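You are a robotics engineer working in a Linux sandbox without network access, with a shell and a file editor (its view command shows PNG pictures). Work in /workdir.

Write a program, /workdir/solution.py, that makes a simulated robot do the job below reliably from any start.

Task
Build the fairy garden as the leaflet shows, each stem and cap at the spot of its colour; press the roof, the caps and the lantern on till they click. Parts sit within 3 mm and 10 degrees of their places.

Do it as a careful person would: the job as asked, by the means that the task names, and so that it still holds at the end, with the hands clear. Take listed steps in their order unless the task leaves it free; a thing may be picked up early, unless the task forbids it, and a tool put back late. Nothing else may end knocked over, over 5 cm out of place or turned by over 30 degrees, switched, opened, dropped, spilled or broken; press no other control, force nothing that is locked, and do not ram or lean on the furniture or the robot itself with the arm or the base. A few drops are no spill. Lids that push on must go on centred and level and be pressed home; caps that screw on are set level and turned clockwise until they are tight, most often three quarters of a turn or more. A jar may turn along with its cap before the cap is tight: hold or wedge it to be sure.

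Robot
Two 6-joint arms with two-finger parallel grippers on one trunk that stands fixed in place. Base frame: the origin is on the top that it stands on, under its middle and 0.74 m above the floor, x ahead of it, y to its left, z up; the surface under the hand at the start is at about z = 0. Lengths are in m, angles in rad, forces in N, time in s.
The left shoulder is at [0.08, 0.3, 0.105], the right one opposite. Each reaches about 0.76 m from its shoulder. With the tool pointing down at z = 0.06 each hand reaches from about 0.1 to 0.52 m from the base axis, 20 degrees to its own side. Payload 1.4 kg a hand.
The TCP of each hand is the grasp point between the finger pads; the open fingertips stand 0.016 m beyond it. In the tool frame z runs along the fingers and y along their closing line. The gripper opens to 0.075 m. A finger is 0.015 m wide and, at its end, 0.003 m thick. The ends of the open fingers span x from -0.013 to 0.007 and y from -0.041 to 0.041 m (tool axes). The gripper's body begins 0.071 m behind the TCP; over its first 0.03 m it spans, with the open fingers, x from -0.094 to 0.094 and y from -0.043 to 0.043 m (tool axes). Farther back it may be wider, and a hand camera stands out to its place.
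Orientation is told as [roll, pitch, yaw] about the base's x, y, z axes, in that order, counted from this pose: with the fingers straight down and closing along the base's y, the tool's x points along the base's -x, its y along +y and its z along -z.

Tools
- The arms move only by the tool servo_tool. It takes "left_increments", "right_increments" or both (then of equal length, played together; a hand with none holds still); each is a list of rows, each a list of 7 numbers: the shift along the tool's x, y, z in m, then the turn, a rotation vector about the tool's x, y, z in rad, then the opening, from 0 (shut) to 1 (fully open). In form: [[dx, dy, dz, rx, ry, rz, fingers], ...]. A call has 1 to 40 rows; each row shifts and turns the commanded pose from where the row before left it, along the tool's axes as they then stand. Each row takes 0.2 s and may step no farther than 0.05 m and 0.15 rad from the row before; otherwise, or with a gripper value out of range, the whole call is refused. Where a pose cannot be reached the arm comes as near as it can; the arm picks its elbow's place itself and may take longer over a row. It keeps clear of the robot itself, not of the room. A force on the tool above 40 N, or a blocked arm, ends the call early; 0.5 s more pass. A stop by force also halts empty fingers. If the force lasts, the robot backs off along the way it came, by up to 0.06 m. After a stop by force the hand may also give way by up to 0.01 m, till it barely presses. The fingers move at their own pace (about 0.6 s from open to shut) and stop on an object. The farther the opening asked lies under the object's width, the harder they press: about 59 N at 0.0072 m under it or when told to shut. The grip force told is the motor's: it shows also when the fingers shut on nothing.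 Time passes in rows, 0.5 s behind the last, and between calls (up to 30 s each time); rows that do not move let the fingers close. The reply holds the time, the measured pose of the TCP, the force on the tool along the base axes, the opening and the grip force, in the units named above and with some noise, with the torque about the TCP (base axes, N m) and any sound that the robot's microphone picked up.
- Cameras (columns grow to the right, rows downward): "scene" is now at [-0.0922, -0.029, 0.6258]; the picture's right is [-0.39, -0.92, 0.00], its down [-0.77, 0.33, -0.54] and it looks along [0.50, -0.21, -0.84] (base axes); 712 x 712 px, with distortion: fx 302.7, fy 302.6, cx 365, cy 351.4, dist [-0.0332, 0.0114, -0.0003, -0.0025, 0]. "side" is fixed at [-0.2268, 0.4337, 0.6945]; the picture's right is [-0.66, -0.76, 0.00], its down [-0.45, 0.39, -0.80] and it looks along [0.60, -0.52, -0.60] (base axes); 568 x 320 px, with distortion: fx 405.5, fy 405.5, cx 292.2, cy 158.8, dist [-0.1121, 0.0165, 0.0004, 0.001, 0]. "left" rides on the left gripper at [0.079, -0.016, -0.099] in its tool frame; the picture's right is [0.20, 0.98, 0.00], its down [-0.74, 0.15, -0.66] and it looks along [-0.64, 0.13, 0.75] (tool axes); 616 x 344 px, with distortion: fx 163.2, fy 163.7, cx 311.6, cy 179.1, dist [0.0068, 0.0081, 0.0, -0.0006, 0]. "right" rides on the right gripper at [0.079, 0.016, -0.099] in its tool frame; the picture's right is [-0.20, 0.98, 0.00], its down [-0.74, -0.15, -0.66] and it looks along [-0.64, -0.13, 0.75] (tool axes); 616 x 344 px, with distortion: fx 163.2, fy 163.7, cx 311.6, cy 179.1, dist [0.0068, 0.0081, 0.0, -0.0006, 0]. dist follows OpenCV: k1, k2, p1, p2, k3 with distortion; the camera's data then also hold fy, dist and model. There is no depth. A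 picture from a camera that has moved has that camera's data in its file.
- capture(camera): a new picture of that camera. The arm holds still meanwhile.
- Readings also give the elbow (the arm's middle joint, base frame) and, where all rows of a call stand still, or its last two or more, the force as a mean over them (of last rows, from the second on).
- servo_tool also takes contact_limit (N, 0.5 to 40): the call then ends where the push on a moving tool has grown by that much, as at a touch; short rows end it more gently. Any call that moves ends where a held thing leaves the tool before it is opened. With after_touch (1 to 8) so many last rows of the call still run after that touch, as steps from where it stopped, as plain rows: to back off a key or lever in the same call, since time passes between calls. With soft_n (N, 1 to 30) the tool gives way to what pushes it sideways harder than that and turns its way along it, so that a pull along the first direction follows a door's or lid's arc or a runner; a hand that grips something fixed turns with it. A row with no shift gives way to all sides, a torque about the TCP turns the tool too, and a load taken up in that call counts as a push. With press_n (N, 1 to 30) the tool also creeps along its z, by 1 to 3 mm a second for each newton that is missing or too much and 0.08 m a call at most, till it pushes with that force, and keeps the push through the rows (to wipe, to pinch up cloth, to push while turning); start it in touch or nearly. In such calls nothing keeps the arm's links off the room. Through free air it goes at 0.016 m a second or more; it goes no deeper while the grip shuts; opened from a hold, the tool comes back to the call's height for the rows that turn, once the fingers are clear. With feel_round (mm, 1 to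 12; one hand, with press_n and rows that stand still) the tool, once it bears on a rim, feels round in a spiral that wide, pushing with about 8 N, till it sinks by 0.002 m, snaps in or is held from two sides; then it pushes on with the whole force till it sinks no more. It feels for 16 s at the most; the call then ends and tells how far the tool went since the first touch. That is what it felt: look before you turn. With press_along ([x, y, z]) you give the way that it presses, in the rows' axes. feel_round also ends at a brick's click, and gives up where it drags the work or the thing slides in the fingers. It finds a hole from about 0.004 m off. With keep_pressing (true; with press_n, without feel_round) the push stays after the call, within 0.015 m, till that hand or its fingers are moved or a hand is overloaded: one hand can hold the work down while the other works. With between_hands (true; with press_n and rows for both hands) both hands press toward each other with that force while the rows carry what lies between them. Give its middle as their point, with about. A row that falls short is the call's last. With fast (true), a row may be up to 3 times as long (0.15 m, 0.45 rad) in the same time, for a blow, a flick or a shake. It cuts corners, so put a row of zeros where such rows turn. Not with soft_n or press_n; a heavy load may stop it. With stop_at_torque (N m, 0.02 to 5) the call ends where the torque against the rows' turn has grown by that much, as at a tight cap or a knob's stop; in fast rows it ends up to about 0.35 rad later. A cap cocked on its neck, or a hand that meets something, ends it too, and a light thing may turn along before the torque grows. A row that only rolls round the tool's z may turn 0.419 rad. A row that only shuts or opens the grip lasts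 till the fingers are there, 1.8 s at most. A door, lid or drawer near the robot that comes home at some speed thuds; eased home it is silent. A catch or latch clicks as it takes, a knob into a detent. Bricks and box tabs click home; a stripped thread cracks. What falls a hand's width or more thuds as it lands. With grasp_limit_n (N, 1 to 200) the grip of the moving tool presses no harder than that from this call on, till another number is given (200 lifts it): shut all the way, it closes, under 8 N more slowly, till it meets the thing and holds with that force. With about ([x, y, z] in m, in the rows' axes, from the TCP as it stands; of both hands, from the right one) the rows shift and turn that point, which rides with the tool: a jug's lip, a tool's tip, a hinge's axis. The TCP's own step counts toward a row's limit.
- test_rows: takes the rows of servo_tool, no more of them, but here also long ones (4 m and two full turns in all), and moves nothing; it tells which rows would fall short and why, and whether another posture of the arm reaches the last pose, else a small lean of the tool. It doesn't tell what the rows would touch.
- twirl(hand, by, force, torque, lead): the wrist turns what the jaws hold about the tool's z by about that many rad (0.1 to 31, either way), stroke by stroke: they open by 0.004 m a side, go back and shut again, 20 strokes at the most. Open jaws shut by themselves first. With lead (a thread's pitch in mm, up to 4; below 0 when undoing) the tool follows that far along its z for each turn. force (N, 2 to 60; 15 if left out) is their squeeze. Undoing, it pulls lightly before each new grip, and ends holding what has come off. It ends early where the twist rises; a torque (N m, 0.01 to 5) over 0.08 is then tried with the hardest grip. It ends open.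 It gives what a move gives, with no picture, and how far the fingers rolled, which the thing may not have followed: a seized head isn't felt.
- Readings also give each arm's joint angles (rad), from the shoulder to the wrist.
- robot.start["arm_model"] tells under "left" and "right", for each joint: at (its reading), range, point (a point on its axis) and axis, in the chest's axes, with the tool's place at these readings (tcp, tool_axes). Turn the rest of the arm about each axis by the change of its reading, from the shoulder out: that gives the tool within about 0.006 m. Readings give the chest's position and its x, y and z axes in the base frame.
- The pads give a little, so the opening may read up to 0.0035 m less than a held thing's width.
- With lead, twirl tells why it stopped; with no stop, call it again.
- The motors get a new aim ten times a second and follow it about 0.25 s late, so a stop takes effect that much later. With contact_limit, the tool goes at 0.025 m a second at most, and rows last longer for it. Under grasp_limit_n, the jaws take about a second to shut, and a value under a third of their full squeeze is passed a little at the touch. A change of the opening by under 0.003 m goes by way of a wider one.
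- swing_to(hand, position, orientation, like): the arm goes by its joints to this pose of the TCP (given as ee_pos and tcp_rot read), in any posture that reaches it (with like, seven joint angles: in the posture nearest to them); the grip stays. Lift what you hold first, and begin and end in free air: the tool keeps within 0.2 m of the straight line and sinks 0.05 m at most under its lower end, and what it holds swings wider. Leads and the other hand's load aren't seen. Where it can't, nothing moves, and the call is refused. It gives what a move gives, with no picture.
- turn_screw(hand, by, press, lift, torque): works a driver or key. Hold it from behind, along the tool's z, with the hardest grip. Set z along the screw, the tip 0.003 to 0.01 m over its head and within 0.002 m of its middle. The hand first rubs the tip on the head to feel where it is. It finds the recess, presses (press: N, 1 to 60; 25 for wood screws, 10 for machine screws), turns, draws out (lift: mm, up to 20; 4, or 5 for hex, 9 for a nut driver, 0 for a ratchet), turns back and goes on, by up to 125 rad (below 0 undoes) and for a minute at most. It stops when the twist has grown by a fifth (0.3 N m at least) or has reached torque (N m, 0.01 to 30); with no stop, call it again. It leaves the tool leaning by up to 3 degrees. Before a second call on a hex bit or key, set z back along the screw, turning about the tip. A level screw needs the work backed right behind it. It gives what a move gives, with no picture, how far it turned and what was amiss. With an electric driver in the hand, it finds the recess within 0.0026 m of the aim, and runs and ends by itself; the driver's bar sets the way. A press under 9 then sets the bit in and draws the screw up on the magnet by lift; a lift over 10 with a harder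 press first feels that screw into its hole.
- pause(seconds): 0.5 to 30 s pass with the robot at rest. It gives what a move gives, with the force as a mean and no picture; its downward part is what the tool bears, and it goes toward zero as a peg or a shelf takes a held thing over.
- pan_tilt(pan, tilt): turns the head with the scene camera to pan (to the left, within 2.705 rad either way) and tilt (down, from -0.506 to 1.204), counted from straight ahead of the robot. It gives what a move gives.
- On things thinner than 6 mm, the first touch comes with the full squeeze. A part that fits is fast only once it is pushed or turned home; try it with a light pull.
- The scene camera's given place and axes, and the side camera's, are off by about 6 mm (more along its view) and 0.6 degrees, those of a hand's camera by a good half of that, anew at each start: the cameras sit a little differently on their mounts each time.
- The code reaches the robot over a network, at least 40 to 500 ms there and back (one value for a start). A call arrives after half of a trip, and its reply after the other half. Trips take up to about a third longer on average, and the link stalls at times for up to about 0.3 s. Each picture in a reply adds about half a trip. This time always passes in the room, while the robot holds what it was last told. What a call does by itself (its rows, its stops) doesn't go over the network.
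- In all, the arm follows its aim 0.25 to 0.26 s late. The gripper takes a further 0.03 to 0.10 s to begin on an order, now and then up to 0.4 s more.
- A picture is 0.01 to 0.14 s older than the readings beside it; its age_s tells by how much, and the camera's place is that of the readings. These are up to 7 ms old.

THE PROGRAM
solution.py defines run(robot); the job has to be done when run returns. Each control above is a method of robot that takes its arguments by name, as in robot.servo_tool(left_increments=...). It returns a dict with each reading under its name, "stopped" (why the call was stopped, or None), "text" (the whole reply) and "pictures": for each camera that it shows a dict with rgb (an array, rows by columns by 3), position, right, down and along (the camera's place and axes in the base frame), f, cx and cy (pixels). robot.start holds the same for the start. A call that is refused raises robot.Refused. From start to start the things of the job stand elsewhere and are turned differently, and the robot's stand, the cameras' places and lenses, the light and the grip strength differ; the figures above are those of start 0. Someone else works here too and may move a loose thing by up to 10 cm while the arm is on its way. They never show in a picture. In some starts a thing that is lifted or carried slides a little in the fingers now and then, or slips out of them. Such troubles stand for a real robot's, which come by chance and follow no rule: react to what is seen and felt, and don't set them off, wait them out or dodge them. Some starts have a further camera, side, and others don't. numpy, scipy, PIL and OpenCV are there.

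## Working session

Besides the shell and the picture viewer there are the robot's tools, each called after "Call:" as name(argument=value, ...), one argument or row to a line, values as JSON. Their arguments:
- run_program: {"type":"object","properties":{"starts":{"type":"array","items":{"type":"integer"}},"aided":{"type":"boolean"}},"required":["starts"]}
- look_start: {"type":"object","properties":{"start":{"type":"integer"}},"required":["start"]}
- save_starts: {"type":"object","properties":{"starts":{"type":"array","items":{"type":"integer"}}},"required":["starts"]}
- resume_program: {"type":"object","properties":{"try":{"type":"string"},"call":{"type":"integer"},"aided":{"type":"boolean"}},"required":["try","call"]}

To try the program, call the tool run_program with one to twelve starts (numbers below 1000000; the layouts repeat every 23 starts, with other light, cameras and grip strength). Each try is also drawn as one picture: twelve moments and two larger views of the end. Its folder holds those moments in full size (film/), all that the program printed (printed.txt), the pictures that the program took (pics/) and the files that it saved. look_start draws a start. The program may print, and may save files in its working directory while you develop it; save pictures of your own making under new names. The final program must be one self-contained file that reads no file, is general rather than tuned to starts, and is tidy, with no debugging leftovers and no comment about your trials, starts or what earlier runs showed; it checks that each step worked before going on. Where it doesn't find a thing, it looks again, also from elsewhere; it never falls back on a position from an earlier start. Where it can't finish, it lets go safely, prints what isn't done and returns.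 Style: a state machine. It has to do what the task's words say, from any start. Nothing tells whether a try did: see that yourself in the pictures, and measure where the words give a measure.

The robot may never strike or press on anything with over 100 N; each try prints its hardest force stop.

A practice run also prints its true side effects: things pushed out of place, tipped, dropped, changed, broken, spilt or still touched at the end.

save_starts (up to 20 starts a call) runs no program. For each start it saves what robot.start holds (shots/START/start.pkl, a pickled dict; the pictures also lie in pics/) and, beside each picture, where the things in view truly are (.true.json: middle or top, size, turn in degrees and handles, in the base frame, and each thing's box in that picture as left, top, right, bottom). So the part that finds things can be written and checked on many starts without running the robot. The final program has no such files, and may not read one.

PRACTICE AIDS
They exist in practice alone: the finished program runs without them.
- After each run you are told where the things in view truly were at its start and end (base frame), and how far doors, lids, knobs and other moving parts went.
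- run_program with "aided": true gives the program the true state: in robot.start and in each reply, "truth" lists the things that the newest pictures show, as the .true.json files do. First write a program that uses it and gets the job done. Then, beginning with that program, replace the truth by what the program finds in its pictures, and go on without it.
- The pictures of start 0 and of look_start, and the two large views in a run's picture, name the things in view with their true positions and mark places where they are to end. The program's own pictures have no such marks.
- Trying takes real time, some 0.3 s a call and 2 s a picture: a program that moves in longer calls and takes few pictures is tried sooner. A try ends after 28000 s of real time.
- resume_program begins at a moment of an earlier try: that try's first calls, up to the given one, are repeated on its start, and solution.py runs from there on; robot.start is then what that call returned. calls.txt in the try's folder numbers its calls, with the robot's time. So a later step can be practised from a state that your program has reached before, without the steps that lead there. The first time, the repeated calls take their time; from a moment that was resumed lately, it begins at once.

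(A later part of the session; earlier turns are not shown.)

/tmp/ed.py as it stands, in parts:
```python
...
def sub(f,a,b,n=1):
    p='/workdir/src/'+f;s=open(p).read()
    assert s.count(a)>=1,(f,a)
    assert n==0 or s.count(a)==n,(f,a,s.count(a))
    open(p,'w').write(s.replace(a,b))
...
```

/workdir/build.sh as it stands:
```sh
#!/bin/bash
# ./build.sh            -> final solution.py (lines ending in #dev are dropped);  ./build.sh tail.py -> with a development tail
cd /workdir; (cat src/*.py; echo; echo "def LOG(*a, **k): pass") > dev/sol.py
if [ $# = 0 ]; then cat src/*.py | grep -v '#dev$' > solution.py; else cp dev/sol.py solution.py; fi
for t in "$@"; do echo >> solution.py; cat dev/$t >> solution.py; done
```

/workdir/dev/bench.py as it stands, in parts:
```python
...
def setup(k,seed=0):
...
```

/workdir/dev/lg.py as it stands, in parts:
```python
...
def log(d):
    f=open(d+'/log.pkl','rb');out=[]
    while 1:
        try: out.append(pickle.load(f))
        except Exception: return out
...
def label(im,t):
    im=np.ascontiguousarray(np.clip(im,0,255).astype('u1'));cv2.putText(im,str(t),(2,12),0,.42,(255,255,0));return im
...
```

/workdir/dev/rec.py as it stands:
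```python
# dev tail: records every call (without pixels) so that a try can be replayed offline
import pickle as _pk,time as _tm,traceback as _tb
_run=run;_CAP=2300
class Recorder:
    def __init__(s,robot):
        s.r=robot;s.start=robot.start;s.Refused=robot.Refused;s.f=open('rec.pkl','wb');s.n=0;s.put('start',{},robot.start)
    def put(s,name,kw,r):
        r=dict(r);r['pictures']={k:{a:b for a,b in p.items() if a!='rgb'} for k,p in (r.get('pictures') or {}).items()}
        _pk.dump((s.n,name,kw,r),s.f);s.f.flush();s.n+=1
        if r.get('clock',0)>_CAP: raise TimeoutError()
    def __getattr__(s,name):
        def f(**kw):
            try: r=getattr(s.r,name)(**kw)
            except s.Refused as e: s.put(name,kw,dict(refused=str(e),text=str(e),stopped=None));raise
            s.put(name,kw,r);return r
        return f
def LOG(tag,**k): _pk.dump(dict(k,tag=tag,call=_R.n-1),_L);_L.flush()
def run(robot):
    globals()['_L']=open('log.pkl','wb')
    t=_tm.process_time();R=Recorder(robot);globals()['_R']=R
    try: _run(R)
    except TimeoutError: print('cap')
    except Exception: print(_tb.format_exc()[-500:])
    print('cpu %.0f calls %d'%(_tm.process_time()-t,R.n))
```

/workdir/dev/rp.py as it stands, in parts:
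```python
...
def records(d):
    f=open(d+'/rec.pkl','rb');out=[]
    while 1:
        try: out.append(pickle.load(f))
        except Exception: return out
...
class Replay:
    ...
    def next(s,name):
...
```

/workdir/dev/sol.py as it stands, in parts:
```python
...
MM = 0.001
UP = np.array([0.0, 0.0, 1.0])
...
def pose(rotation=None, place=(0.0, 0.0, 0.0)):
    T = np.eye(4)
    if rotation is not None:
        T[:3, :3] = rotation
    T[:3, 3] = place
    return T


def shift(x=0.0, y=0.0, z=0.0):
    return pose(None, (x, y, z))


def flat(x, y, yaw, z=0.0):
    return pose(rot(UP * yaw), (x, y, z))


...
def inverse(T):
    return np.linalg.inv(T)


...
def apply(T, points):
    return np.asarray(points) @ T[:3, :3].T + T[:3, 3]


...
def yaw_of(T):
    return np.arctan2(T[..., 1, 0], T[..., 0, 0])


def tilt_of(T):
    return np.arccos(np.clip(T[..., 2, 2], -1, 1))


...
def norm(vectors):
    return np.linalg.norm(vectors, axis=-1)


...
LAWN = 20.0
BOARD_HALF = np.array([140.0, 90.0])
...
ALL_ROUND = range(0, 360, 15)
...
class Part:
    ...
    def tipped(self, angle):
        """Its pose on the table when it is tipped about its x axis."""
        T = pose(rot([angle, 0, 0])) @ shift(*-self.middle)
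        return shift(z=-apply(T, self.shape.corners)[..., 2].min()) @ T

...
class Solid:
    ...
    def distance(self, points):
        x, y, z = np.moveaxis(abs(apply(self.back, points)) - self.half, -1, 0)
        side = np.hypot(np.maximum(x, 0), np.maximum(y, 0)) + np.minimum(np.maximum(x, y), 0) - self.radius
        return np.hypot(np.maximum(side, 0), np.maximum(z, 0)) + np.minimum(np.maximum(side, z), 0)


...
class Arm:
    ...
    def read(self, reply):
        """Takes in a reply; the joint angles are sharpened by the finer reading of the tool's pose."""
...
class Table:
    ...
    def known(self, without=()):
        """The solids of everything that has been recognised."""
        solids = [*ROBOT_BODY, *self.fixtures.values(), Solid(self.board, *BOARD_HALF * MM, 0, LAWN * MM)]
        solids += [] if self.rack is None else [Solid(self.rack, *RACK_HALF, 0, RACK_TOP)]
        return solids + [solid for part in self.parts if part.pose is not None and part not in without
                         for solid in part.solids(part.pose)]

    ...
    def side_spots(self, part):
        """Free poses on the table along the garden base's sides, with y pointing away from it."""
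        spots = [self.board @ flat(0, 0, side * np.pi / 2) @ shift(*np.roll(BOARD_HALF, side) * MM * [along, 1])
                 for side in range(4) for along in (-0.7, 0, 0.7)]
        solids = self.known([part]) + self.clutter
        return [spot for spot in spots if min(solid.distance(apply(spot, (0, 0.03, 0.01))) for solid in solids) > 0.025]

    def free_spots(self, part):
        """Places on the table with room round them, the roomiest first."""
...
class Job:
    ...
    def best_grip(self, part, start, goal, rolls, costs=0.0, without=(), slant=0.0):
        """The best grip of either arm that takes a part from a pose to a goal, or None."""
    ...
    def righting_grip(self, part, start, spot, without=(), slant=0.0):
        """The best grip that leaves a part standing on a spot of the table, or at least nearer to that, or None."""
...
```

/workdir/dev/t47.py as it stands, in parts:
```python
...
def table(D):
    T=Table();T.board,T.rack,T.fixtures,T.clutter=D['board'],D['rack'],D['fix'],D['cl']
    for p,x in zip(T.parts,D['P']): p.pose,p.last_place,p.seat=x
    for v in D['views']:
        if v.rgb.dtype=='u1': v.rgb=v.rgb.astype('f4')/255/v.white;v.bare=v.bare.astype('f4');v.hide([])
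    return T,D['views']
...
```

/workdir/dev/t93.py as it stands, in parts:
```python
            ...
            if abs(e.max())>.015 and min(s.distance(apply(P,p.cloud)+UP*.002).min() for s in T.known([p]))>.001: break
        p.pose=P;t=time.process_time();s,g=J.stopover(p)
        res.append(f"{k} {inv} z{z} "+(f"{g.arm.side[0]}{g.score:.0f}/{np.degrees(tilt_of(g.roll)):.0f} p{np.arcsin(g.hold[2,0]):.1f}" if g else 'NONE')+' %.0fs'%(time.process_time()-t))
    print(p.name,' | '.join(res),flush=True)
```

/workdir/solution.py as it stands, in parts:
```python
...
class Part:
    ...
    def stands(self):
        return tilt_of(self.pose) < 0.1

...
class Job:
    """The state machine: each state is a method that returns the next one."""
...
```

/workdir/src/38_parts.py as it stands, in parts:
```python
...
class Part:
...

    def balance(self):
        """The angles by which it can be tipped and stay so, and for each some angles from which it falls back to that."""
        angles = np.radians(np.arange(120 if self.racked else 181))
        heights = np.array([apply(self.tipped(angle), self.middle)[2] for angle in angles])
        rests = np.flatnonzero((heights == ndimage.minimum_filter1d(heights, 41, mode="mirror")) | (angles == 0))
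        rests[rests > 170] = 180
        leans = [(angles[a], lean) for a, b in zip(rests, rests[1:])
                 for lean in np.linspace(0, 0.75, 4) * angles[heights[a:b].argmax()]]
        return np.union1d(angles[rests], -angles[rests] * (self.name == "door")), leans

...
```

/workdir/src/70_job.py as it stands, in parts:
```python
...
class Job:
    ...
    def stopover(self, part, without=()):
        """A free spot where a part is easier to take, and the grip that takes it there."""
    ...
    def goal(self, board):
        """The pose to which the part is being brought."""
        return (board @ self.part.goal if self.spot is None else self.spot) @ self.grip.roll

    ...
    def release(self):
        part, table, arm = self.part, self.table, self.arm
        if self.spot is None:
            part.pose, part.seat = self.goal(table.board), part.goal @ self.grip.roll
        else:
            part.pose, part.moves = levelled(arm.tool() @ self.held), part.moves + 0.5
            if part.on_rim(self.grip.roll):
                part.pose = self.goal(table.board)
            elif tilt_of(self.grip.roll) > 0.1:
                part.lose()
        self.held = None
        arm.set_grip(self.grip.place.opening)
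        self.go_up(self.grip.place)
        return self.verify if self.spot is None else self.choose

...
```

```bash
cd /workdir/dev; cat bench.py | head -60; cat > t97.py <<'E'
from bench import *
for i in (11,12,13):
    for n in range(5):
        rng=np.random.default_rng(i*100+n);k=int(rng.choice([0,1,2,4,5,9,10,11,12,15,16,18,19,20,22]));J,R=setup(k);T=J.table;p=T.parts[i]
        if p.pose is None: continue
        for o in T.parts[:i]: o.seat=o.goal;o.pose=T.board@o.goal
        while 1:
            u=rng.uniform();c=(1-u)*p.pose[:3,3]+u*(T.board@p.goal)[:3,3]+rng.normal(0,.03,3)
            e=abs(apply(inverse(T.board),c)[:2])-BOARD_HALF*MM;z=LAWN*MM*(e.max()<0)
            P=flat(*c[:2],-np.pi/2,z)@p.tipped(np.pi)
            if abs(e.max())>.015 and min(s.distance(apply(P,p.cloud)+UP*.002).min() for s in T.known([p]))>.001: break
        p.pose=P;part=p
        if n==0: print(p.name,np.degrees(p.rests),np.degrees(p.leans).round())
        tips = [part.tipped(angle) for angle in np.radians([100, 110, 120])]
        rolls = np.array([shift(y=0.002 - apply(X, part.cloud)[:, 1].min()) @ X @ flat(0, 0, spin) for X in tips for spin in np.radians(ALL_ROUND)])
        spots=[flat(*place, yaw_of(T.board)) for place in T.free_spots(part)[:3]]
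        out=[]
        for side in T.side_spots(p):
            g=J.best_grip(part, part.pose, side, rolls, 0)
            g2=[any(J.righting_grip(part, side @ rolls[j*24], spot) for spot in spots) for j in range(3)]
            out.append('(%.2f,%.2f,%d) %s %s'%(*side[:2,3],np.degrees(yaw_of(side)),g and '%d/%d'%(g.score,np.degrees(tilt_of(g.roll))),''.join('-+'[x] for x in g2)))
        print(k,P[:2,3].round(2),' | '.join(out),flush=True)
E
export OMP_NUM_THREADS=1 OPENBLAS_NUM_THREADS=1; time timeout 550 python3 t97.py; cat ../src/46_body.py | head -70
```

```text
# planning benchmark with an ideal robot: python3 bench.py layouts seed
from lg import *
import traceback
def layout(k):
    f=f'/workdir/dev/lay/{k}.pkl'
    if os.path.exists(f): return pickle.load(open(f,'rb'))
    if k<12 or glob.glob(f'/workdir/runs/*_start{115+k}'):
        from job import job
        S=145 if k==7 else 115+k;L=log(rd(S));c=[e for e in L if e['tag']=='grip'][0]['call'];J,_,m=job(S,c);T=J.table
        cv=lambda s:(s.pose,*s.half[:2],s.radius,s.half[2],-s.half[2])
        D=dict(board=T.board,rack=T.rack,fix={a:cv(s) for a,s in T.fixtures.items()},cl=[cv(s) for s in T.clutter],P=[p.pose for p in T.parts],err=J.arm.chain.errors)
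        os.makedirs('/workdir/dev/lay',exist_ok=True);pickle.dump(D,open(f,'wb'));return D
    tr=truth(k);P=lambda t,z=0:flat(*t['centre'][:2],np.radians(t['yaw']),z)
    T=Table();T.board=P([t for t in tr if t['name']=='garden base'][0]);T.take_as_crowded();T.place_wall([View(start(k)['pictures']['scene'])]);T.fixtures['leaflet']=Solid(shift(.51,T.board[1,3]-.03)@LEAFLET_LEAN@shift(.1),.205,.215,0,.006,-.2)
    poses=[]
    for p in T.parts:
        t=next((t for t in tr if t['name']==NM.get(p.name,p.name)),None)
        if t: tr.remove(t)
        poses.append(t and P(t,.005*p.racked))
    return dict(board=T.board,rack=poses[0]@inverse(RACK_SLOTS[0]),fix={a:(s.pose,*s.half[:2],s.radius,s.half[2],-s.half[2]) for a,s in T.fixtures.items()},cl=[],P=poses,err=Chain.USUAL)
Arm.FRICTION=Arm.FRICTION*0;Arm.DROOP=Arm.DROOP*0
sol.fit_shape=lambda views,shape,T,*a,**k:(T,.6)
_sg=Arm.set_grip
def setup(k,seed=0):
    D=layout(k);R=Fake(k);J=Job(R);Tb=J.table;rng=np.random.default_rng(seed*100+k)
    if 'wall' in D['fix']: D['fix']['wall']=(shift(.25,round(D['fix']['wall'][0][1,3]*20)/20+.002),1,.206,0,1)
    M=shift(*rng.uniform(-.025,.025,2)) if seed else np.eye(4)
    Tb.board=M@D['board'];Tb.rack=M@D['rack'];Tb.fixtures={a:Solid(M@s[0],*s[1:]) for a,s in D['fix'].items()};Tb.clutter=[Solid(M@s[0],*s[1:]) for s in D['cl']]
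    for p,T in zip(Tb.parts,D['P']):
        if T is None: p.moves=99
        else: p.pose=M@T@flat(0,0,rng.uniform(-.5,.5)*(seed>0)*(not p.racked))
    J.arm.chain.errors=D['err'].copy();J.arm.hand=inverse(J.arm.chain.mount@step(D['err'][21:]))
    J.surveyed=J.arm.calibrated=True
    J.tuck(J.arms[1],[-1.0]);J.tuck(J.arm)
    Tb.review=lambda *a:True;Tb.match_stance=lambda *a:None;Tb.sight=lambda v,r=0:Tb.board
    def cal(): J.arm.calibrated=True;return J.approach
    J.calibrate=cal;J.missing=lambda *a:[]
    def f(s,o,**k): R.r[s.side+'_opening']=o or J.grip.width;_sg(s,o)
    Arm.set_grip=f
    def push(s,*a): s.clicked=True
    Arm.push=push
    for a in J.arms: a.mark_hand=lambda v:None
    return J,R
def play(J,R,tag=''):
    st=J.choose;t=time.process_time();out=''
    sol.print=lambda *a:None
    while st:
        if st==J.grasp:
            g=J.grip;p=np.arcsin(g.hold[2,0])
            if J.spot is not None or g.score<-14 or p<-.55 or J.arm.side=='left': out+=f" [{J.part.name} {J.arm.side[0]}{g.score:.0f} p{p:.2f}{' STOP' if J.spot is not None else ''}]"
        try: st=st()
        except Trouble as e: out+=f" !{J.part and J.part.name} {st.__name__} {e}";st=J.after_trouble(e)
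    print(tag,'cpu %.0f'%(time.process_time()-t),out,'LEFT',[p.name for p in J.table.parts if p.seat is None and p.moves<99],flush=True)
if __name__=='__main__':
    for k in eval(sys.argv[1]):
        for seed in eval(sys.argv[2]) if sys.argv[2:] else [0]: play(*setup(k,seed),f'{k}/{seed}')
purple cap [  0. 180.] [[ 0.  0.]
 [ 0. 17.]
 [ 0. 34.]
 [ 0. 52.]]
10 [ 0.28 -0.45] (0.36,-0.19,-93) None --- | (0.36,-0.29,-93) None --- | (0.35,-0.39,-93) None +++ | (0.21,-0.14,-3) -17/119 +-- | (0.28,-0.14,-3) -16/119 --- | (0.34,-0.15,-3) -20/119 --- | (0.17,-0.38,86) None +++ | (0.18,-0.28,86) None --- | (0.18,-0.18,86) -15/119 --- | (0.32,-0.43,176) -13/119 +++ | (0.26,-0.42,176) -13/119 +++ | (0.20,-0.42,176) -12/119 +++
4 [ 0.18 -0.42] (0.44,-0.19,-91) None --- | (0.44,-0.29,-91) None --- | (0.44,-0.39,-91) None +++ | (0.29,-0.15,-1) -13/119 +-- | (0.35,-0.15,-1) -12/119 --- | (0.41,-0.15,-1) -16/119 --- | (0.26,-0.39,88) None +++ | (0.26,-0.29,88) None ++- | (0.26,-0.19,88) -11/119 --- | (0.41,-0.43,178) -12/119 +++
9 [ 0.27 -0.6 ] (0.43,-0.29,-90) None --- | (0.42,-0.39,-90) None --- | (0.42,-0.49,-90) None +++ | (0.27,-0.25,0) -9/119 +-- | (0.34,-0.25,0) -9/119 --- | (0.40,-0.25,0) -9/119 --- | (0.24,-0.49,89) -11/119 +++ | (0.24,-0.39,89) None ++- | (0.25,-0.29,89) None --- | (0.40,-0.53,179) None +++ | (0.33,-0.53,179) -10/119 +++ | (0.27,-0.53,179) -9/119 +++
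10 [ 0.28 -0.38] (0.36,-0.19,-93) None --- | (0.36,-0.29,-93) None --- | (0.35,-0.39,-93) -12/119 +++ | (0.21,-0.14,-3) -12/119 +-- | (0.28,-0.14,-3) -12/119 --- | (0.34,-0.15,-3) -14/110 --- | (0.17,-0.38,86) None +++ | (0.18,-0.28,86) None --- | (0.18,-0.18,86) -17/119 --- | (0.32,-0.43,176) -11/119 +++ | (0.26,-0.42,176) -10/119 +++ | (0.20,-0.42,176) -10/119 +++
20 [ 0.37 -0.38] (0.42,-0.20,-91) None --- | (0.41,-0.30,-91) None --- | (0.41,-0.40,-91) None +++ | (0.26,-0.15,-1) -13/119 +-- | (0.33,-0.15,-1) -13/119 --- | (0.39,-0.16,-1) -13/119 --- | (0.23,-0.39,88) None +++ | (0.23,-0.29,88) None ++- | (0.24,-0.19,88) -11/119 --- | (0.38,-0.44,178) -13/119 +++ | (0.32,-0.43,178) -13/119 +++ | (0.26,-0.43,178) -13/119 +++
yellow cap [  0. 180.] [[ 0.  0.]
 [ 0. 17.]
 [ 0. 34.]
 [ 0. 51.]]
16 [ 0.3  -0.51] (0.44,-0.21,-97) None --- | (0.43,-0.30,-97) None ++- | (0.42,-0.40,-97) None +-- | (0.30,-0.15,-7) -10/119 +-- | (0.36,-0.15,-7) -11/119 --- | (0.42,-0.16,-7) None --- | (0.24,-0.38,82) None +++ | (0.25,-0.28,82) None ++- | (0.27,-0.18,82) -10/119 --- | (0.39,-0.44,172) -10/119 +-- | (0.32,-0.43,172) -9/119 +-- | (0.26,-0.42,172) -9/119 +++
20 [ 0.32 -0.55] (0.42,-0.20,-91) None --- | (0.41,-0.30,-91) None ++- | (0.41,-0.40,-91) None +-- | (0.26,-0.15,-1) -9/119 +-- | (0.33,-0.15,-1) -9/119 --- | (0.39,-0.16,-1) -9/119 --- | (0.23,-0.39,88) None +++ | (0.23,-0.29,88) None ++- | (0.24,-0.19,88) -12/119 --- | (0.38,-0.44,178) -9/119 +-- | (0.32,-0.43,178) -9/119 +-- | (0.26,-0.43,178) -10/119 +++
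16 [ 0.33 -0.49] (0.44,-0.21,-97) None --- | (0.43,-0.30,-97) None ++- | (0.42,-0.40,-97) None +-- | (0.30,-0.15,-7) -10/119 +-- | (0.36,-0.15,-7) -11/119 --- | (0.42,-0.16,-7) None --- | (0.24,-0.38,82) None +++ | (0.25,-0.28,82) None ++- | (0.27,-0.18,82) -10/119 --- | (0.39,-0.44,172) -9/119 +-- | (0.32,-0.43,172) -9/119 +-- | (0.26,-0.42,172) -9/119 +++
22 [ 0.23 -0.47] (0.37,-0.21,-96) None --- | (0.36,-0.30,-96) None ++- | (0.35,-0.40,-96) None +-- | (0.22,-0.15,-6) -10/119 +-- | (0.29,-0.15,-6) -12/119 --- | (0.35,-0.16,-6) -10/119 --- | (0.17,-0.38,83) None +++ | (0.18,-0.28,83) None --- | (0.19,-0.19,83) -11/119 --- | (0.32,-0.44,173) -10/119 +-- | (0.25,-0.43,173) -10/119 +-- | (0.19,-0.43,173) -10/119 +++
16 [ 0.37 -0.53] (0.44,-0.21,-97) None --- | (0.43,-0.30,-97) None ++- | (0.42,-0.40,-97) None +-- | (0.30,-0.15,-7) -10/119 +-- | (0.36,-0.15,-7) -11/119 --- | (0.42,-0.16,-7) None --- | (0.24,-0.38,82) None +++ | (0.25,-0.28,82) None ++- | (0.27,-0.18,82) -10/119 --- | (0.39,-0.44,172) -9/119 +-- | (0.32,-0.43,172) -9/119 +-- | (0.26,-0.42,172) -9/119 +++
blue cap [  0. 180.] [[ 0.  0.]
 [ 0. 17.]
 [ 0. 34.]
 [ 0. 50.]]
11 [ 0.3  -0.69] (0.37,-0.25,-93) -13/119 --- | (0.36,-0.34,-93) -13/119 --- | (0.36,-0.44,-93) -10/119 +-- | (0.22,-0.20,-3) -9/119 --- | (0.28,-0.20,-3) -12/119 --- | (0.34,-0.20,-3) None --- | (0.18,-0.43,86) -13/119 --- | (0.18,-0.33,86) None --- | (0.19,-0.24,86) None --- | (0.33,-0.48,176) -10/119 --- | (0.27,-0.48,176) -11/119 +--
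1 [ 0.25 -0.44] (0.35,-0.19,-91) None --- | (0.35,-0.29,-91) None --- | (0.35,-0.38,-91) None +-- | (0.20,-0.14,-1) None --- | (0.26,-0.14,-1) None --- | (0.33,-0.15,-1) None --- | (0.17,-0.38,88) None --- | (0.17,-0.28,88) None --- | (0.17,-0.18,88) -14/119 --- | (0.32,-0.43,178) None --- | (0.26,-0.42,178) None +-- | (0.19,-0.42,178) None +++
11 [ 0.29 -0.6 ] (0.37,-0.25,-93) -14/119 --- | (0.36,-0.34,-93) -14/119 --- | (0.36,-0.44,-93) -11/119 +-- | (0.22,-0.20,-3) -11/119 --- | (0.28,-0.20,-3) -13/119 --- | (0.34,-0.20,-3) None --- | (0.18,-0.43,86) -13/119 --- | (0.18,-0.33,86) None --- | (0.19,-0.24,86) None --- | (0.33,-0.48,176) -9/119 --- | (0.27,-0.48,176) -12/119 +--
12 [ 0.17 -0.58] (0.40,-0.21,-99) None --- | (0.38,-0.30,-99) None --- | (0.36,-0.40,-99) None +-- | (0.25,-0.14,-9) -10/119 --- | (0.31,-0.15,-9) -9/119 --- | (0.38,-0.16,-9) None --- | (0.19,-0.37,80) None --- | (0.20,-0.28,80) None --- | (0.22,-0.18,80) -12/119 --- | (0.33,-0.44,170) -10/119 --- | (0.27,-0.43,170) -10/119 +-- | (0.21,-0.42,170) -10/119 +++
22 [ 0.23 -0.37] (0.37,-0.21,-96) None --- | (0.36,-0.30,-96) None --- | (0.35,-0.40,-96) -13/119 +-- | (0.22,-0.15,-6) -11/119 --- | (0.29,-0.15,-6) -12/119 --- | (0.35,-0.16,-6) -11/119 --- | (0.17,-0.38,83) None --- | (0.18,-0.28,83) None --- | (0.19,-0.19,83) -13/119 --- | (0.32,-0.44,173) -11/119 --- | (0.25,-0.43,173) -11/119 +-- | (0.19,-0.43,173) -11/119 +++


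# ---------------------------------------------------------------- the arm's body

FULL_OPENING = 0.075
FINGERTIPS = np.array([(-6, 0, 16), (6, 0, 16)]) * MM
PAD = np.array([-0.001, 0, 0.01])

# Sections of a finger, from root to tip: z, least and most x, and the inner and outer face's y.
FINGER = np.array([(-68, -90, 8, 3, 22), (-53, -60, 8, 2, 21.5), (-38, -46, 7.5, 1, 14.8), (-15, -32, 7, 0, 5.8),
                   (0, -20, 6.5, 0, 3.6), (13, -8, 6, 0, 1.8), (15.5, -4.5, 4.5, 0, 1.3)])

# Balls that fill the links at the zero posture: link, x, z and radius.
LINK_BALLS = [(1, 80, z, 36) for z in (190, 235, 280, 325)] + [(2, 80, 375, 58), (2, 140, 425, 42)] + [
    (2, x, 429, 33) for x in (190, 235, 280)] + [(2, 325, 429, 42), (3, 360, 470, 34), (3, 399, 500, 38)]


def hand_shape(opening):
    """The fingers and the gripper's body, which hide a part of the hand camera's view."""
    faces = slab([-82, -40, -5], -101, -66, -43, 43, "finger") + slab([-76, -13], -135, -101, -31, 31, "finger")
    for side in (-1, 1):
        cuts = [np.array([(x, side * (opening / 2 / MM + y), z) for x, y in
                          ((back, inner), (front, inner), (front, outer), (back, outer))])[::side]
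                for z, back, front, inner, outer in [(-76, -80, 8, 0, 22), *FINGER]]
        faces += [(np.array([a[i - 1], a[i], b[i], b[i - 1]]), "finger") for a, b in zip(cuts, cuts[1:]) for i in range(4)]
    return Shape(faces)


def hand_balls(opening, sign):
    """Balls (x, y, z, radius) that fill the hand and the room it needs, in the tool's frame."""
    balls = []
    for z in (14, 7, 0, -8, -16, -25, -35, -45, -58):
        back, front, inner, outer = (np.interp(z, FINGER[:, 0], column) for column in FINGER[:, 1:].T)
        radius = max(outer - inner, 3) / 2
        balls += [(x, side * (opening / 2 / MM + inner + radius), z, radius + 2) for side in (-1, 1)
                  for x in np.linspace(back + radius, front - radius, int((front - back) / (8 + radius)) + 2)]
    balls += [(x, y, -79, 16) for x in range(-84, 1, 21) for y in (-33, -11, 11, 33)]
    balls += [(-44, 0, -110, 39), (-44, 0, -150, 39)]
    balls += [(-91, side * (opening / 2 / MM + 15), -61, 11) for side in (-1, 1)]
    balls += [(86 - 2 * a + 7.4 * b, sign * (17 + 9.8 * a + 1.5 * b), -108 + 6.6 * b, 20) for a in (-1, 1) for b in (-1, 1)]
    return np.array(balls) * MM


class Body:
    """Where the parts of an arm are, and ways for it between obstacles."""

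    LIFTS = np.array([(-0.12, 0, 0), (-0.3, 0, 0), (-0.3, 0.15, 0.1), (-0.15, -0.2, 0.15), (-0.6, 0.1, 0.1),
                      (-0.7, 0.5, 0.1), (0, -0.45, 0.1), (-0.45, -0.3, 0.2)])

    def __init__(self, chain):
        self.chain = chain
        self.random = np.random.default_rng(0)

    def balls(self, q, opening, load=None, as_read=False):
        """Middles (one row a posture) and radii of the balls of the links, the hand and what it holds."""
        q = np.reshape(q, (-1, 6))
        stand, true = (np.eye(4), q) if as_read else self.chain.real(q)
        links = self.chain.links(true)
        hand = hand_balls(opening, self.chain.sign)
        hand = hand if load is None else np.r_[hand, load]
        middles = [carry(stand @ links[link], np.array([[x * MM, self.chain.foot[1], z * MM]])) for link, x, z, _ in LINK_BALLS]
        middles.append(carry(stand @ links[-1] @ self.chain.tool, hand[:, :3]))
        return np.concatenate(middles, 1), np.r_[[(ball[3] + 6) * MM for ball in LINK_BALLS], hand[:, 3]]

    def own_room(self, q, opening):
        """The gap that is left in each posture before the robot stops the hand to keep it off itself."""
        middles, radii = self.balls(np.nan_to_num(q), opening, as_read=True)
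        radii[-6:] -= 0.011
        hand, upper = middles[:, len(LINK_BALLS):], unit(middles[:, 1:2] - middles[:, :1])
        offsets = hand - middles[:, :1] + 0.085 * upper
real	2m5.947s
user	2m5.359s
sys	0m0.540s
```

```bash
cd /tmp && cat > e7.py <<'E'
from ed import *
sub('70_job.py','''                part.pose = self.goal(table.board)
            elif''','''                part.pose = self.spot @ part.propped(tilt_of(self.grip.roll))
            elif''')
sub('70_job.py','''        tips = [part.tipped(angle) for angle in np.radians([100, 110, 120])]
        rolls = np.array([shift(y=0.002 - apply(T, part.cloud)[:, 1].min()) @ T @ flat(0, 0, spin)
                          for T in tips for spin in np.radians(ALL_ROUND)])
        ways = [(side, self.best_grip(part, part.pose, side, rolls, 20 * tilt_of(rolls), without))
                for side in self.table.side_spots(part)]
        for side, grip in sorted((way for way in ways if way[1]), key=lambda way: -way[1].score):
            if any(self.righting_grip(part, side @ grip.roll, spot) for spot in spots[:3]):
                return side, grip
        return None, None
''','''        spins, ways = np.array([flat(0, 0, spin) for spin in np.radians(ALL_ROUND)]), [(-np.inf, None, None)]
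        for side in self.table.side_spots(part):
            for propped in map(part.propped, np.radians([100, 110, 120])):
                grip = self.best_grip(part, part.pose, side, propped @ spins, 0, without)
                onward = grip and next(filter(None, (self.righting_grip(part, side @ propped, spot) for spot in spots[:3])), None)
                if onward:
                    ways.append((grip.score + onward.score, side, grip))
        return max(ways, key=lambda way: way[0])[1:]
''')
sub('38_parts.py','''    def balance(self):
''','''    def propped(self, angle):
        """Its pose when it is tipped against a wall that runs along the x axis."""
        return shift(y=0.002 - apply(self.tipped(angle), self.cloud)[:, 1].min()) @ self.tipped(angle)

    def balance(self):
''')
E
python3 e7.py; cd /workdir; ./build.sh rec.py; export OMP_NUM_THREADS=1 OPENBLAS_NUM_THREADS=1; cd dev; python3 - <<'E'
s=open('t93.py').read()
s=s.replace("""p.pose=P;t=time.process_time();s,g=J.stopover(p)
""","""p.pose=P;t=time.process_time();s,g=J.stopover(p);t1=time.process_time()
        if g:
            p.pose=s@p.propped(tilt_of(g.roll));s2,g2=J.stopover(p);inv=f"[{np.degrees(yaw_of(s)):.0f} then "+(f"{g2.arm.side[0]}{g2.score:.0f}/{np.degrees(tilt_of(g2.roll)):.0f} pick{np.degrees(np.arcsin((p.pose@g2.hold)[2,0])):.0f}]" if g2 else 'NONE]')
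""").replace("p{np.arcsin(g.hold[2,0]):.1f}","pick{np.degrees(np.arcsin((P@g.hold)[2,0])):.0f}").replace("time.process_time()-t))","t1-t))").replace("' | '","'\\n   '").replace('for i in (11,12,13)','for i in eval(os.environ["I"])')
open('t93.py','w').write(s)
E
(I="(11,)" timeout 550 python3 t93.py > /tmp/o1 &  I="(13,)" timeout 550 python3 t93.py; wait; cat /tmp/o1); cat t96.py t94.py
```

```text
blue cap 11  z0.0 NONE 5s
   1  z0.0 NONE 3s
   11  z0.0 NONE 6s
   12 [171 then r-30/33 pick-40] z0.0 r-12/110 pick-43 6s
   22 [173 then r-35/50 pick-32] z0.02 r-11/120 pick-34 7s
   15 [179 then r-35/50 pick-34] z0.0 r-14/120 pick-34 4s
   22 [173 then r-35/50 pick-32] z0.0 r-12/120 pick-34 8s
   2 [-176 then r-35/50 pick-34] z0.0 r-9/120 pick-43 5s
   15 [179 then r-30/33 pick-40] z0.0 r-12/110 pick-43 6s
   16 [173 then r-30/33 pick-40] z0.0 r-10/110 pick-43 7s
purple cap 10 [176 then r-27/34 pick-40] z0.0 r-18/110 pick-43 6s
   4 [179 then r-32/34 pick-34] z0.0 r-14/110 pick-43 6s
   9 [180 then r-33/52 pick-40] z0.0 r-10/120 pick-43 7s
   10 [176 then r-26/34 pick-40] z0.02 r-14/100 pick-52 8s
   20 [178 then r-33/52 pick-40] z0.02 r-14/120 pick-34 6s
   22 [173 then r-28/34 pick-40] z0.02 r-12/110 pick-43 9s
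   5 [-169 then r-26/34 pick-40] z0.02 r-12/100 pick-52 10s
   18 [-175 then r-27/34 pick-40] z0.02 r-13/110 pick-52 6s
   19 [163 then r-29/34 pick-37] z0.0 r-11/110 pick-43 7s
   12 [171 then r-34/52 pick-40] z0.0 r-12/120 pick-34 7s
from tr import *
for d in sorted(glob.glob(f'../runs/{sys.argv[1]}_*')):
    last={};out=[]
    for n,T in truths(d).items():
        for x in T:
            if 'cap' in x['name']:
                key=round(max(x['size']),3) if 0 else tuple(np.round(x['centre'][:2],1));v=(x['tilt'],)
                if last.get(key)!=v: out.append(f"{n}:{x['centre']} t{x['tilt']}")
                last[key]=v
    print(d,'; '.join(out[:60]))
from tr import *
ims=[]
for d in sorted(glob.glob(f'../runs/{sys.argv[1]}_*')):
    L=log(d);out=[];rec=records(d);caps=[n for n,nm,kw,r in rec if nm=='capture' and kw['camera']=='right']
    fs=sorted(glob.glob(d+'/pics/*_right.png'),key=lambda f:int(f.split('/')[-1].split('_')[0]))[1:]
    for e in L:
        if e['tag']=='found' and 'cap' in e['name'] and e['call']>60: out.append(f"F{e['name'][0]}{np.degrees(tilt_of(e['T'])):.0f}")
        if e['tag']=='stance' and len(e['fits'])>1: out.append('S('+','.join(f"{np.degrees(tilt_of(T)):.0f}:{q:.2f}" for T,q in e['fits'])+')')
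        if e['tag']=='grip': out.append(f"\n  {e['call']} {e['name'][0]} {np.degrees(tilt_of(e['start'])):.0f}>{np.degrees(tilt_of(e['roll'])):.0f}")
        if e['tag']=='trouble': out.append('!'+e['text'])
        if e['tag']=='state' and e['state']=='release': out.append('rel')
        if e['tag']=='rolled':
            out.append(f"ROLL{e['call']} o{e['opening']}");ims.append(label(cv2.imread(fs[caps.index(e['call'])])[60:260,210:410],f"{d[-3:]} {e['call']}"))
    print(d,' '.join(out))
while len(ims)%6: ims.append(ims[0]*0)
cv2.imwrite('a.png',np.vstack([np.hstack(ims[i:i+6]) for i in range(0,len(ims),6)]))
```

```bash
cd /workdir; cat > dev/flip.py <<'E'
# dev tail: lays the caps on their domes and has them turned back
_CAP=1000
_plan=Job.plan;_init=Job.__init__;_grasp=Job.grasp
def _i(s,robot):
    _init(s,robot);s.table.steps=[s.table.steps[6][1:]];s.n={}
    for p in s.table.steps[0]: p.after=None
Job.__init__=_i
def _p(self):
    part=self.part
    if not part.stands(): return _plan(self)
    rolls=np.array([flat(0,0,t)@part.tipped(1.42)@flat(0,0,u) for t in np.radians(ALL_ROUND[::2]) for u in np.radians(ALL_ROUND[::2])])
    for place in self.table.free_spots(part)[:8]:
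        self.spot=flat(*place,0);self.grip=self.best_grip(part,part.pose,self.spot,shift(z=.012)@rolls)
        if self.grip and self.grip.arm is self.arm: return self.get_ready
    print(part.name,'stands, cannot invert');part.moves=99;return self.choose
def _g(self):
    part=self.part
    print(_R.n,part.name,'%.0f>%.0f'%(np.degrees(tilt_of(part.pose)),np.degrees(tilt_of(self.grip.roll))))
    if part.stands():
        self.n[part]=self.n.get(part,0)+1
        if self.n[part]>1: part.moves=99;return self.choose
    return _grasp(self)
Job.plan=_p;Job.grasp=_g
Job.inspect=lambda s:s.finish
Job.report=lambda s:None
E
./build.sh rec.py flip.py; python3 -c "import ast;ast.parse(open('solution.py').read())"
```

```text
(no output)
```

Call:
run_program(
  starts=[248,232,239,245],
  aided=true,
)

```text
start 248: the program ran to its end; ended at 421 s after 187 calls; force stops 0; side effects: none; picture: runs/034_start248/film.png
truly, at the start (base frame, m): garden base middle [0.331, -0.382, 0.015], turned -85.0 degrees; electric tea light middle [0.182, -0.181, 0.017], turned -125.0 degrees; lower storey middle [0.298, -0.187, 0.023], turned -89.0 degrees; upper storey middle [0.375, -0.141, 0.019], turned -88.0 degrees; chimney pot middle [0.458, -0.235, 0.01], turned -80.0 degrees; cottage door middle [0.17, -0.097, 0.025], turned -92.0 degrees; picket fence middle [0.21, -0.099, 0.021], turned -92.0 degrees; picket fence middle [0.25, -0.1, 0.021], turned -92.0 degrees; picket fence middle [0.29, -0.101, 0.021], turned -92.0 degrees; tall stem middle [0.378, -0.575, 0.03], turned -61.0 degrees; medium stem middle [0.35, -0.661, 0.023], turned -66.0 degrees; short stem middle [0.345, -0.709, 0.016], turned -100.0 degrees; lamp post middle [0.426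, -0.562, 0.033], turned -104.0 degrees; tree stump middle [0.525, -0.734, 0.01], turned -110.0 degrees; little bridge middle [0.185, -0.639, 0.016], turned -90.0 degrees; cottage roof middle [0.533, -0.083, 0.032], turned -80.0 degrees
truly, at the end (base frame, m): garden base middle [0.331, -0.382, 0.015], turned -85.0 degrees; electric tea light middle [0.182, -0.181, 0.017], turned -125.0 degrees; lower storey middle [0.298, -0.187, 0.023], turned -89.0 degrees; upper storey middle [0.375, -0.141, 0.019], turned -88.0 degrees; chimney pot middle [0.458, -0.235, 0.01], turned -80.0 degrees; cottage door middle [0.17, -0.097, 0.025], turned -92.0 degrees; picket fence middle [0.21, -0.099, 0.021], turned -92.0 degrees; picket fence middle [0.25, -0.1, 0.021], turned -92.0 degrees; picket fence middle [0.29, -0.101, 0.021], turned -92.0 degrees; tall stem middle [0.378, -0.575, 0.03], turned -61.0 degrees; medium stem middle [0.35, -0.661, 0.023], turned -66.0 degrees; lamp post middle [0.426, -0.562, 0.033], turned -104.0 degrees; tree stump middle [0.525, -0.734, 0.01], turned -110.0 degrees; little bridge middle [0.189, -0.647, 0.016], turned -90.0 degrees; cottage roof middle [0.533, -0.083, 0.032], turned -80.0 degrees; toadstool cap middle [0.185, -0.524, 0.012], turned 173.0 degrees
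46 purple cap 0>81
73 purple cap 180>120
92 purple cap 120>52
117 purple cap 0>81
120 yellow cap 0>81
149 yellow cap 0>81
151 blue cap 0>81
186 blue cap 0>81
cpu 30 calls 188

start 232: the program ran to its end; ended at 379 s after 195 calls; force stops 0; side effects: none; picture: runs/034_start232/film.png
truly, at the start (base frame, m): garden base middle [0.293, -0.344, 0.015], turned -86.0 degrees; electric tea light middle [0.208, -0.131, 0.017], turned -113.0 degrees; lower storey middle [0.287, -0.139, 0.023], turned -84.0 degrees; upper storey middle [0.391, -0.146, 0.019], turned -98.0 degrees; chimney pot middle [0.392, -0.056, 0.01], turned -92.0 degrees; cottage door middle [0.227, -0.044, 0.025], turned -94.0 degrees; picket fence middle [0.267, -0.046, 0.021], turned -94.0 degrees; picket fence middle [0.307, -0.049, 0.021], turned -94.0 degrees; picket fence middle [0.347, -0.051, 0.021], turned -94.0 degrees; tall stem middle [0.44, -0.43, 0.03], turned -64.0 degrees; medium stem middle [0.44, -0.495, 0.023], turned -98.0 degrees; short stem middle [0.393, -0.588, 0.016], turned -87.0 degrees; lamp post middle [0.501, -0.558, 0.033], turned -114.0 degrees; tree stump middle [0.477, -0.692, 0.01], turned -127.0 degrees; little bridge middle [0.129, -0.518, 0.016], turned -68.0 degrees; cottage roof middle [0.471, -0.027, 0.032], turned -89.0 degrees
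truly, at the end (base frame, m): garden base middle [0.293, -0.344, 0.015], turned -86.0 degrees; electric tea light middle [0.208, -0.131, 0.017], turned -113.0 degrees; lower storey middle [0.287, -0.139, 0.023], turned -84.0 degrees; upper storey middle [0.391, -0.146, 0.019], turned -98.0 degrees; chimney pot middle [0.392, -0.056, 0.01], turned -92.0 degrees; cottage door middle [0.227, -0.044, 0.025], turned -94.0 degrees; picket fence middle [0.267, -0.046, 0.021], turned -94.0 degrees; picket fence middle [0.307, -0.049, 0.021], turned -94.0 degrees; picket fence middle [0.347, -0.051, 0.021], turned -94.0 degrees; tall stem middle [0.44, -0.43, 0.03], turned -64.0 degrees; medium stem middle [0.44, -0.495, 0.023], turned -98.0 degrees; short stem middle [0.393, -0.588, 0.016], turned -87.0 degrees; lamp post middle [0.501, -0.558, 0.033], turned -114.0 degrees; tree stump middle [0.477, -0.692, 0.01], turned -127.0 degrees; little bridge middle [0.129, -0.518, 0.016], turned -68.0 degrees; cottage roof middle [0.471, -0.027, 0.032], turned -89.0 degrees
46 purple cap 0>81
74 purple cap 0>81
77 yellow cap 0>81
105 yellow cap 180>120
124 yellow cap 120>51
149 yellow cap 0>81
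151 blue cap 0>81
178 blue cap 180>110
blue cap: not gripped
194 blue cap 0>81
cpu 38 calls 196

start 239: the program ran to its end; ended at 644 s after 250 calls; force stops 0; side effects: none; picture: runs/034_start239/film.png
truly, at the start (base frame, m): garden base middle [0.335, -0.39, 0.015], turned -90.0 degrees; electric tea light middle [0.141, -0.323, 0.017], turned -67.0 degrees; lower storey middle [0.297, -0.179, 0.023], turned -70.0 degrees; upper storey middle [0.38, -0.175, 0.019], turned -89.0 degrees; chimney pot middle [0.463, -0.183, 0.01], turned -86.0 degrees; cottage door middle [0.127, -0.092, 0.025], turned -84.0 degrees; picket fence middle [0.167, -0.088, 0.021], turned -84.0 degrees; picket fence middle [0.207, -0.084, 0.021], turned -84.0 degrees; picket fence middle [0.247, -0.079, 0.021], turned -84.0 degrees; tall stem middle [0.364, -0.588, 0.03], turned -82.0 degrees; medium stem middle [0.336, -0.689, 0.023], turned -104.0 degrees; short stem middle [0.257, -0.667, 0.016], turned -112.0 degrees; lamp post middle [0.439, -0.569, 0.033], turned -74.0 degrees; tree stump middle [0.528, -0.691, 0.01], turned -76.0 degrees; little bridge middle [0.129, -0.528, 0.016], turned -85.0 degrees; cottage roof middle [0.39, -0.072, 0.032], turned -92.0 degrees
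truly, at the end (base frame, m): garden base middle [0.395, -0.398, 0.015], turned -90.0 degrees; electric tea light middle [0.141, -0.323, 0.017], turned -67.0 degrees; lower storey middle [0.297, -0.179, 0.023], turned -70.0 degrees; upper storey middle [0.38, -0.175, 0.019], turned -89.0 degrees; chimney pot middle [0.463, -0.183, 0.01], turned -86.0 degrees; cottage door middle [0.127, -0.092, 0.025], turned -84.0 degrees; picket fence middle [0.167, -0.088, 0.021], turned -84.0 degrees; picket fence middle [0.207, -0.084, 0.021], turned -84.0 degrees; picket fence middle [0.247, -0.079, 0.021], turned -84.0 degrees; tall stem middle [0.364, -0.588, 0.03], turned -82.0 degrees; medium stem middle [0.336, -0.689, 0.023], turned -104.0 degrees; short stem middle [0.257, -0.667, 0.016], turned -112.0 degrees; lamp post middle [0.439, -0.569, 0.033], turned -74.0 degrees; tree stump middle [0.528, -0.691, 0.01], turned -76.0 degrees; little bridge middle [0.129, -0.528, 0.016], turned -85.0 degrees; cottage roof middle [0.39, -0.072, 0.032], turned -92.0 degrees
46 purple cap 0>81
75 purple cap 180>110
92 purple cap 110>34
117 purple cap 0>81
120 yellow cap 0>81
149 yellow cap 180>110
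166 yellow cap 110>34
yellow cap: not gripped
176 blue cap 0>81
207 blue cap 180>120
223 blue cap 120>50
247 blue cap 0>81
249 yellow cap 0>81
cpu 55 calls 251

start 245: the program ran to its end; ended at 452 s after 226 calls; force stops 0; side effects: none; picture: runs/034_start245/film.png
truly, at the start (base frame, m): garden base middle [0.293, -0.286, 0.015], turned -91.0 degrees; electric tea light middle [0.102, -0.137, 0.017], turned -55.0 degrees; lower storey middle [0.277, -0.093, 0.023], turned -72.0 degrees; upper storey middle [0.37, -0.09, 0.019], turned -79.0 degrees; chimney pot middle [0.46, -0.207, 0.01], turned -78.0 degrees; cottage door middle [0.212, 0.001, 0.025], turned -75.0 degrees; picket fence middle [0.25, 0.011, 0.021], turned -75.0 degrees; picket fence middle [0.289, 0.022, 0.021], turned -75.0 degrees; picket fence middle [0.328, 0.032, 0.021], turned -75.0 degrees; tall stem middle [0.459, -0.441, 0.03], turned -105.0 degrees; medium stem middle [0.382, -0.561, 0.023], turned -86.0 degrees; short stem middle [0.445, -0.609, 0.016], turned -58.0 degrees; lamp post middle [0.384, -0.517, 0.033], turned -92.0 degrees; tree stump middle [0.547, -0.582, 0.01], turned -66.0 degrees; little bridge middle [0.149, -0.431, 0.016], turned -79.0 degrees; cottage roof middle [0.419, 0.025, 0.032], turned -91.0 degrees
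truly, at the end (base frame, m): garden base middle [0.293, -0.286, 0.015], turned -91.0 degrees; electric tea light middle [0.102, -0.137, 0.017], turned -55.0 degrees; lower storey middle [0.277, -0.093, 0.023], turned -72.0 degrees; upper storey middle [0.37, -0.09, 0.019], turned -79.0 degrees; chimney pot middle [0.46, -0.207, 0.01], turned -78.0 degrees; cottage door middle [0.212, 0.001, 0.025], turned -75.0 degrees; picket fence middle [0.25, 0.011, 0.021], turned -75.0 degrees; picket fence middle [0.289, 0.022, 0.021], turned -75.0 degrees; picket fence middle [0.328, 0.032, 0.021], turned -75.0 degrees; tall stem middle [0.459, -0.441, 0.03], turned -105.0 degrees; medium stem middle [0.382, -0.561, 0.023], turned -86.0 degrees; short stem middle [0.445, -0.609, 0.016], turned -58.0 degrees; lamp post middle [0.384, -0.517, 0.033], turned -92.0 degrees; tree stump middle [0.547, -0.582, 0.01], turned -66.0 degrees; little bridge middle [0.149, -0.431, 0.016], turned -79.0 degrees; cottage roof middle [0.419, 0.025, 0.032], turned -91.0 degrees
46 purple cap 0>81
73 purple cap 180>110
98 purple cap 110>34
122 purple cap 0>81
125 yellow cap 0>81
153 yellow cap 180>120
171 yellow cap 120>51
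195 yellow cap 0>81
198 blue cap 0>81
226 blue cap 0>81
cpu 44 calls 227
```

```bash
cd /workdir/dev; export OMP_NUM_THREADS=1 OPENBLAS_NUM_THREADS=1; cat > t98.py <<'E'
from tr import *
ims=[]
for d in sorted(glob.glob(f'../runs/{sys.argv[1]}_*')):
    L=log(d);out=[];rec=records(d);caps=[n for n,nm,kw,r in rec if nm=='capture' and kw['camera']=='right']
    fs=sorted(glob.glob(d+'/pics/*_right.png'),key=lambda f:int(f.split('/')[-1].split('_')[0]))[1:]
    for e in L:
        if e['tag']=='found' and 'cap' in e['name'] and e['call']>60: out.append(f"F{e['name'][0]}{np.degrees(tilt_of(e['T'])):.0f}@{e['T'][:2,3].round(3)}")
        if e['tag']=='stance' and len(e['fits'])>1: out.append('S('+','.join(f"{np.degrees(tilt_of(T)):.0f}:{q:.2f}" for T,q in e['fits'])+')')
        if e['tag']=='grip': out.append(f"\n  {e['call']} {e['name'][0]} {np.degrees(tilt_of(e['start'])):.0f}>{np.degrees(tilt_of(e['roll'])):.0f}")
        if e['tag']=='trouble': out.append('!'+e['text'])
        if e['tag']=='grasp': out.append('open%.1f'%(e['opening']*1000))
        if e['tag']=='state' and e['state']=='release': out.append('rel')
        if e['tag']=='above' and e['call']>55:
            out.append(f"A{e['call']}d{norm(e['T'][:3,3]-e['old'][:3,3])*1000:.1f}");ims.append(label(cv2.imread(fs[caps.index(e['call'])])[60:260,210:410],f"{d[-3:]} {e['call']} {e['name'][0]}{np.degrees(tilt_of(e['T'])):.0f}"))
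    print(d,' '.join(out))
while len(ims)%8: ims.append(ims[0]*0)
cv2.imwrite('a.png',np.vstack([np.hstack(ims[i:i+8]) for i in range(0,len(ims),8)]))
E
python3 t98.py 034; python3 t96.py 034 | cut -c1-2500
```

```text
../runs/034_start232 
  42 p 0>81 open40.0 rel Fp0@[ 0.345 -0.636] 
  71 p 0>81 S(0:0.67,180:0.46) A73d7.8 
  73 y 0>81 A76d1.2 open33.8 rel Fy0@[ 0.297 -0.562] 
  100 y 0>81 S(0:1.08,180:1.20) A102d21.2 
  102 y 180>120 S(180:1.24,0:1.11) A104d0.3 open33.5 rel 
  118 y 120>51 A120d7.2 
  120 y 120>51 A123d1.8 open34.7 rel Fy0@[ 0.233 -0.549] 
  146 y 0>81 S(0:1.11,180:0.78) A148d1.2 
  148 b 0>81 A150d2.6 open27.6 rel Fb0@[ 0.278 -0.63 ] 
  172 b 0>81 S(0:1.13,180:1.26) A174d19.4 
  174 b 180>110 S(180:0.99,0:1.04) A177d2.1 open18.9 !not gripped Fb0@[ 0.283 -0.635] 
  191 b 0>81 S(0:1.13,180:1.12) A193d5.0
../runs/034_start239 
  43 p 0>81 open40.3 rel Fp0@[ 0.245 -0.604] 
  69 p 0>81 S(0:1.18,180:1.30) A71d23.2 
  71 p 180>110 S(180:1.36,0:0.99) A74d1.6 open40.7 rel 
  86 p 110>34 A88d2.5 
  88 p 110>34 A91d1.3 open40.3 rel Fp0@[ 0.21 -0.37] 
  114 p 0>81 S(0:1.21,180:0.69) A116d0.3 
  116 y 0>81 A119d1.8 open34.8 rel Fy0@[ 0.26  -0.579] 
  143 y 0>81 S(0:1.08,180:2.16) A146d21.4 
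  146 y 180>110 S(180:0.72,0:0.80) A148d3.4 open34.0 rel 
  163 y 110>34 A165d5.8 open18.9 !not gripped 
  173 b 0>81 A175d0.5 open27.8 rel Fb0@[ 0.262 -0.595] Fy0@[ 0.465 -0.236] 
  199 b 0>81 S(0:0.66,180:0.52) A201d8.3 
  201 b 0>81 S(0:1.31,180:1.92) A203d21.8 
  203 b 180>120 S(180:1.86,0:1.31) A206d1.5 open28.1 rel 
  220 b 120>50 A222d6.8 open29.2 rel Fb0@[ 0.236 -0.456] 
  244 b 0>81 S(0:1.05,180:0.57) A246d0.7 
  246 y 0>81 S(0:0.85,180:0.57) A248d1.9
../runs/034_start245 
  43 p 0>81 open40.0 rel Fp0@[ 0.275 -0.595] 
  67 p 0>81 S(0:1.15,180:1.24) A70d23.2 
  70 p 180>110 S(180:1.30,0:1.07) A72d3.2 open39.0 rel 
  85 p 110>35 Fy0@[ 0.327 -0.453] 
  95 p 110>34 A97d1.2 open39.0 rel Fp0@[ 0.196 -0.546] 
  119 p 0>81 S(0:1.17,180:0.79) A121d4.1 
  121 y 0>81 S(0:0.57,180:0.04) A124d7.9 open33.4 rel Fy0@[ 0.318 -0.488] 
  147 y 0>81 S(0:1.31,180:2.24) A149d21.5 
  149 y 180>120 S(180:0.47,0:0.67) A152d7.3 open33.8 rel 
  166 y 120>51 A168d8.2 
  168 y 120>51 A170d0.9 open35.0 rel Fy0@[ 0.33  -0.471] 
  192 y 0>81 S(0:1.14,180:0.48) A194d2.2 
  194 b 0>81 A197d0.7 open28.4 rel Fb0@[ 0.295 -0.604] 
  220 b 0>81 S(0:0.58,180:0.37) A222d9.4 
  222 b 0>81 S(0:0.56,180:0.31) A225d2.8
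../runs/034_start248 
  43 p 0>81 open40.6 rel Fp180@[ 0.311 -0.551] 
  70 p 180>120 S(180:1.25,0:1.09) A72d1.4 open40.6 rel 
  89 p 120>52 A91d1.9 open40.8 rel Fp0@[ 0.184 -0.523] 
  114 p 0>81 S(0:1.18,180:0.64) A116d2.1 
  116 y 0>81 A119d2.5 open33.3 rel Fy0@[ 0.353 -0.542] 
  146 y 0>81 S(0:0.41,180:-0.05) A148d7.1 
  148 b 0>81 A150d0.9 open28.3 rel Fb0@[ 0.217 -0.677] 
  183 b 0>81 S(0:1.07,180:0.80) A185d6.0
../runs/034_start232 7:[0.29, -0.54, 0.012] t0; 65:[0.338, -0.631, 0.013] t150
../runs/034_start239 41:[0.308, -0.585, 0.012] t0; 78:[0.244, -0.602, 0.012] t180; 88:[0.457, -0.245, 0.016] t125; 111:[0.212, -0.371, 0.012] t0; 248:[0.454, -0.241, 0.015] t117
../runs/034_start245 7:[0.272, -0.469, 0.012] t0; 62:[0.273, -0.591, 0.012] t180; 121:[0.193, -0.545, 0.012] t0
../runs/034_start248 5:[0.321, -0.578, 0.012] t0; 5:[0.284, -0.669, 0.011] t0; 69:[0.312, -0.552, 0.012] t180; 96:[0.283, -0.54, 0.017] t120; 148:[0.185, -0.524, 0.012] t0
```

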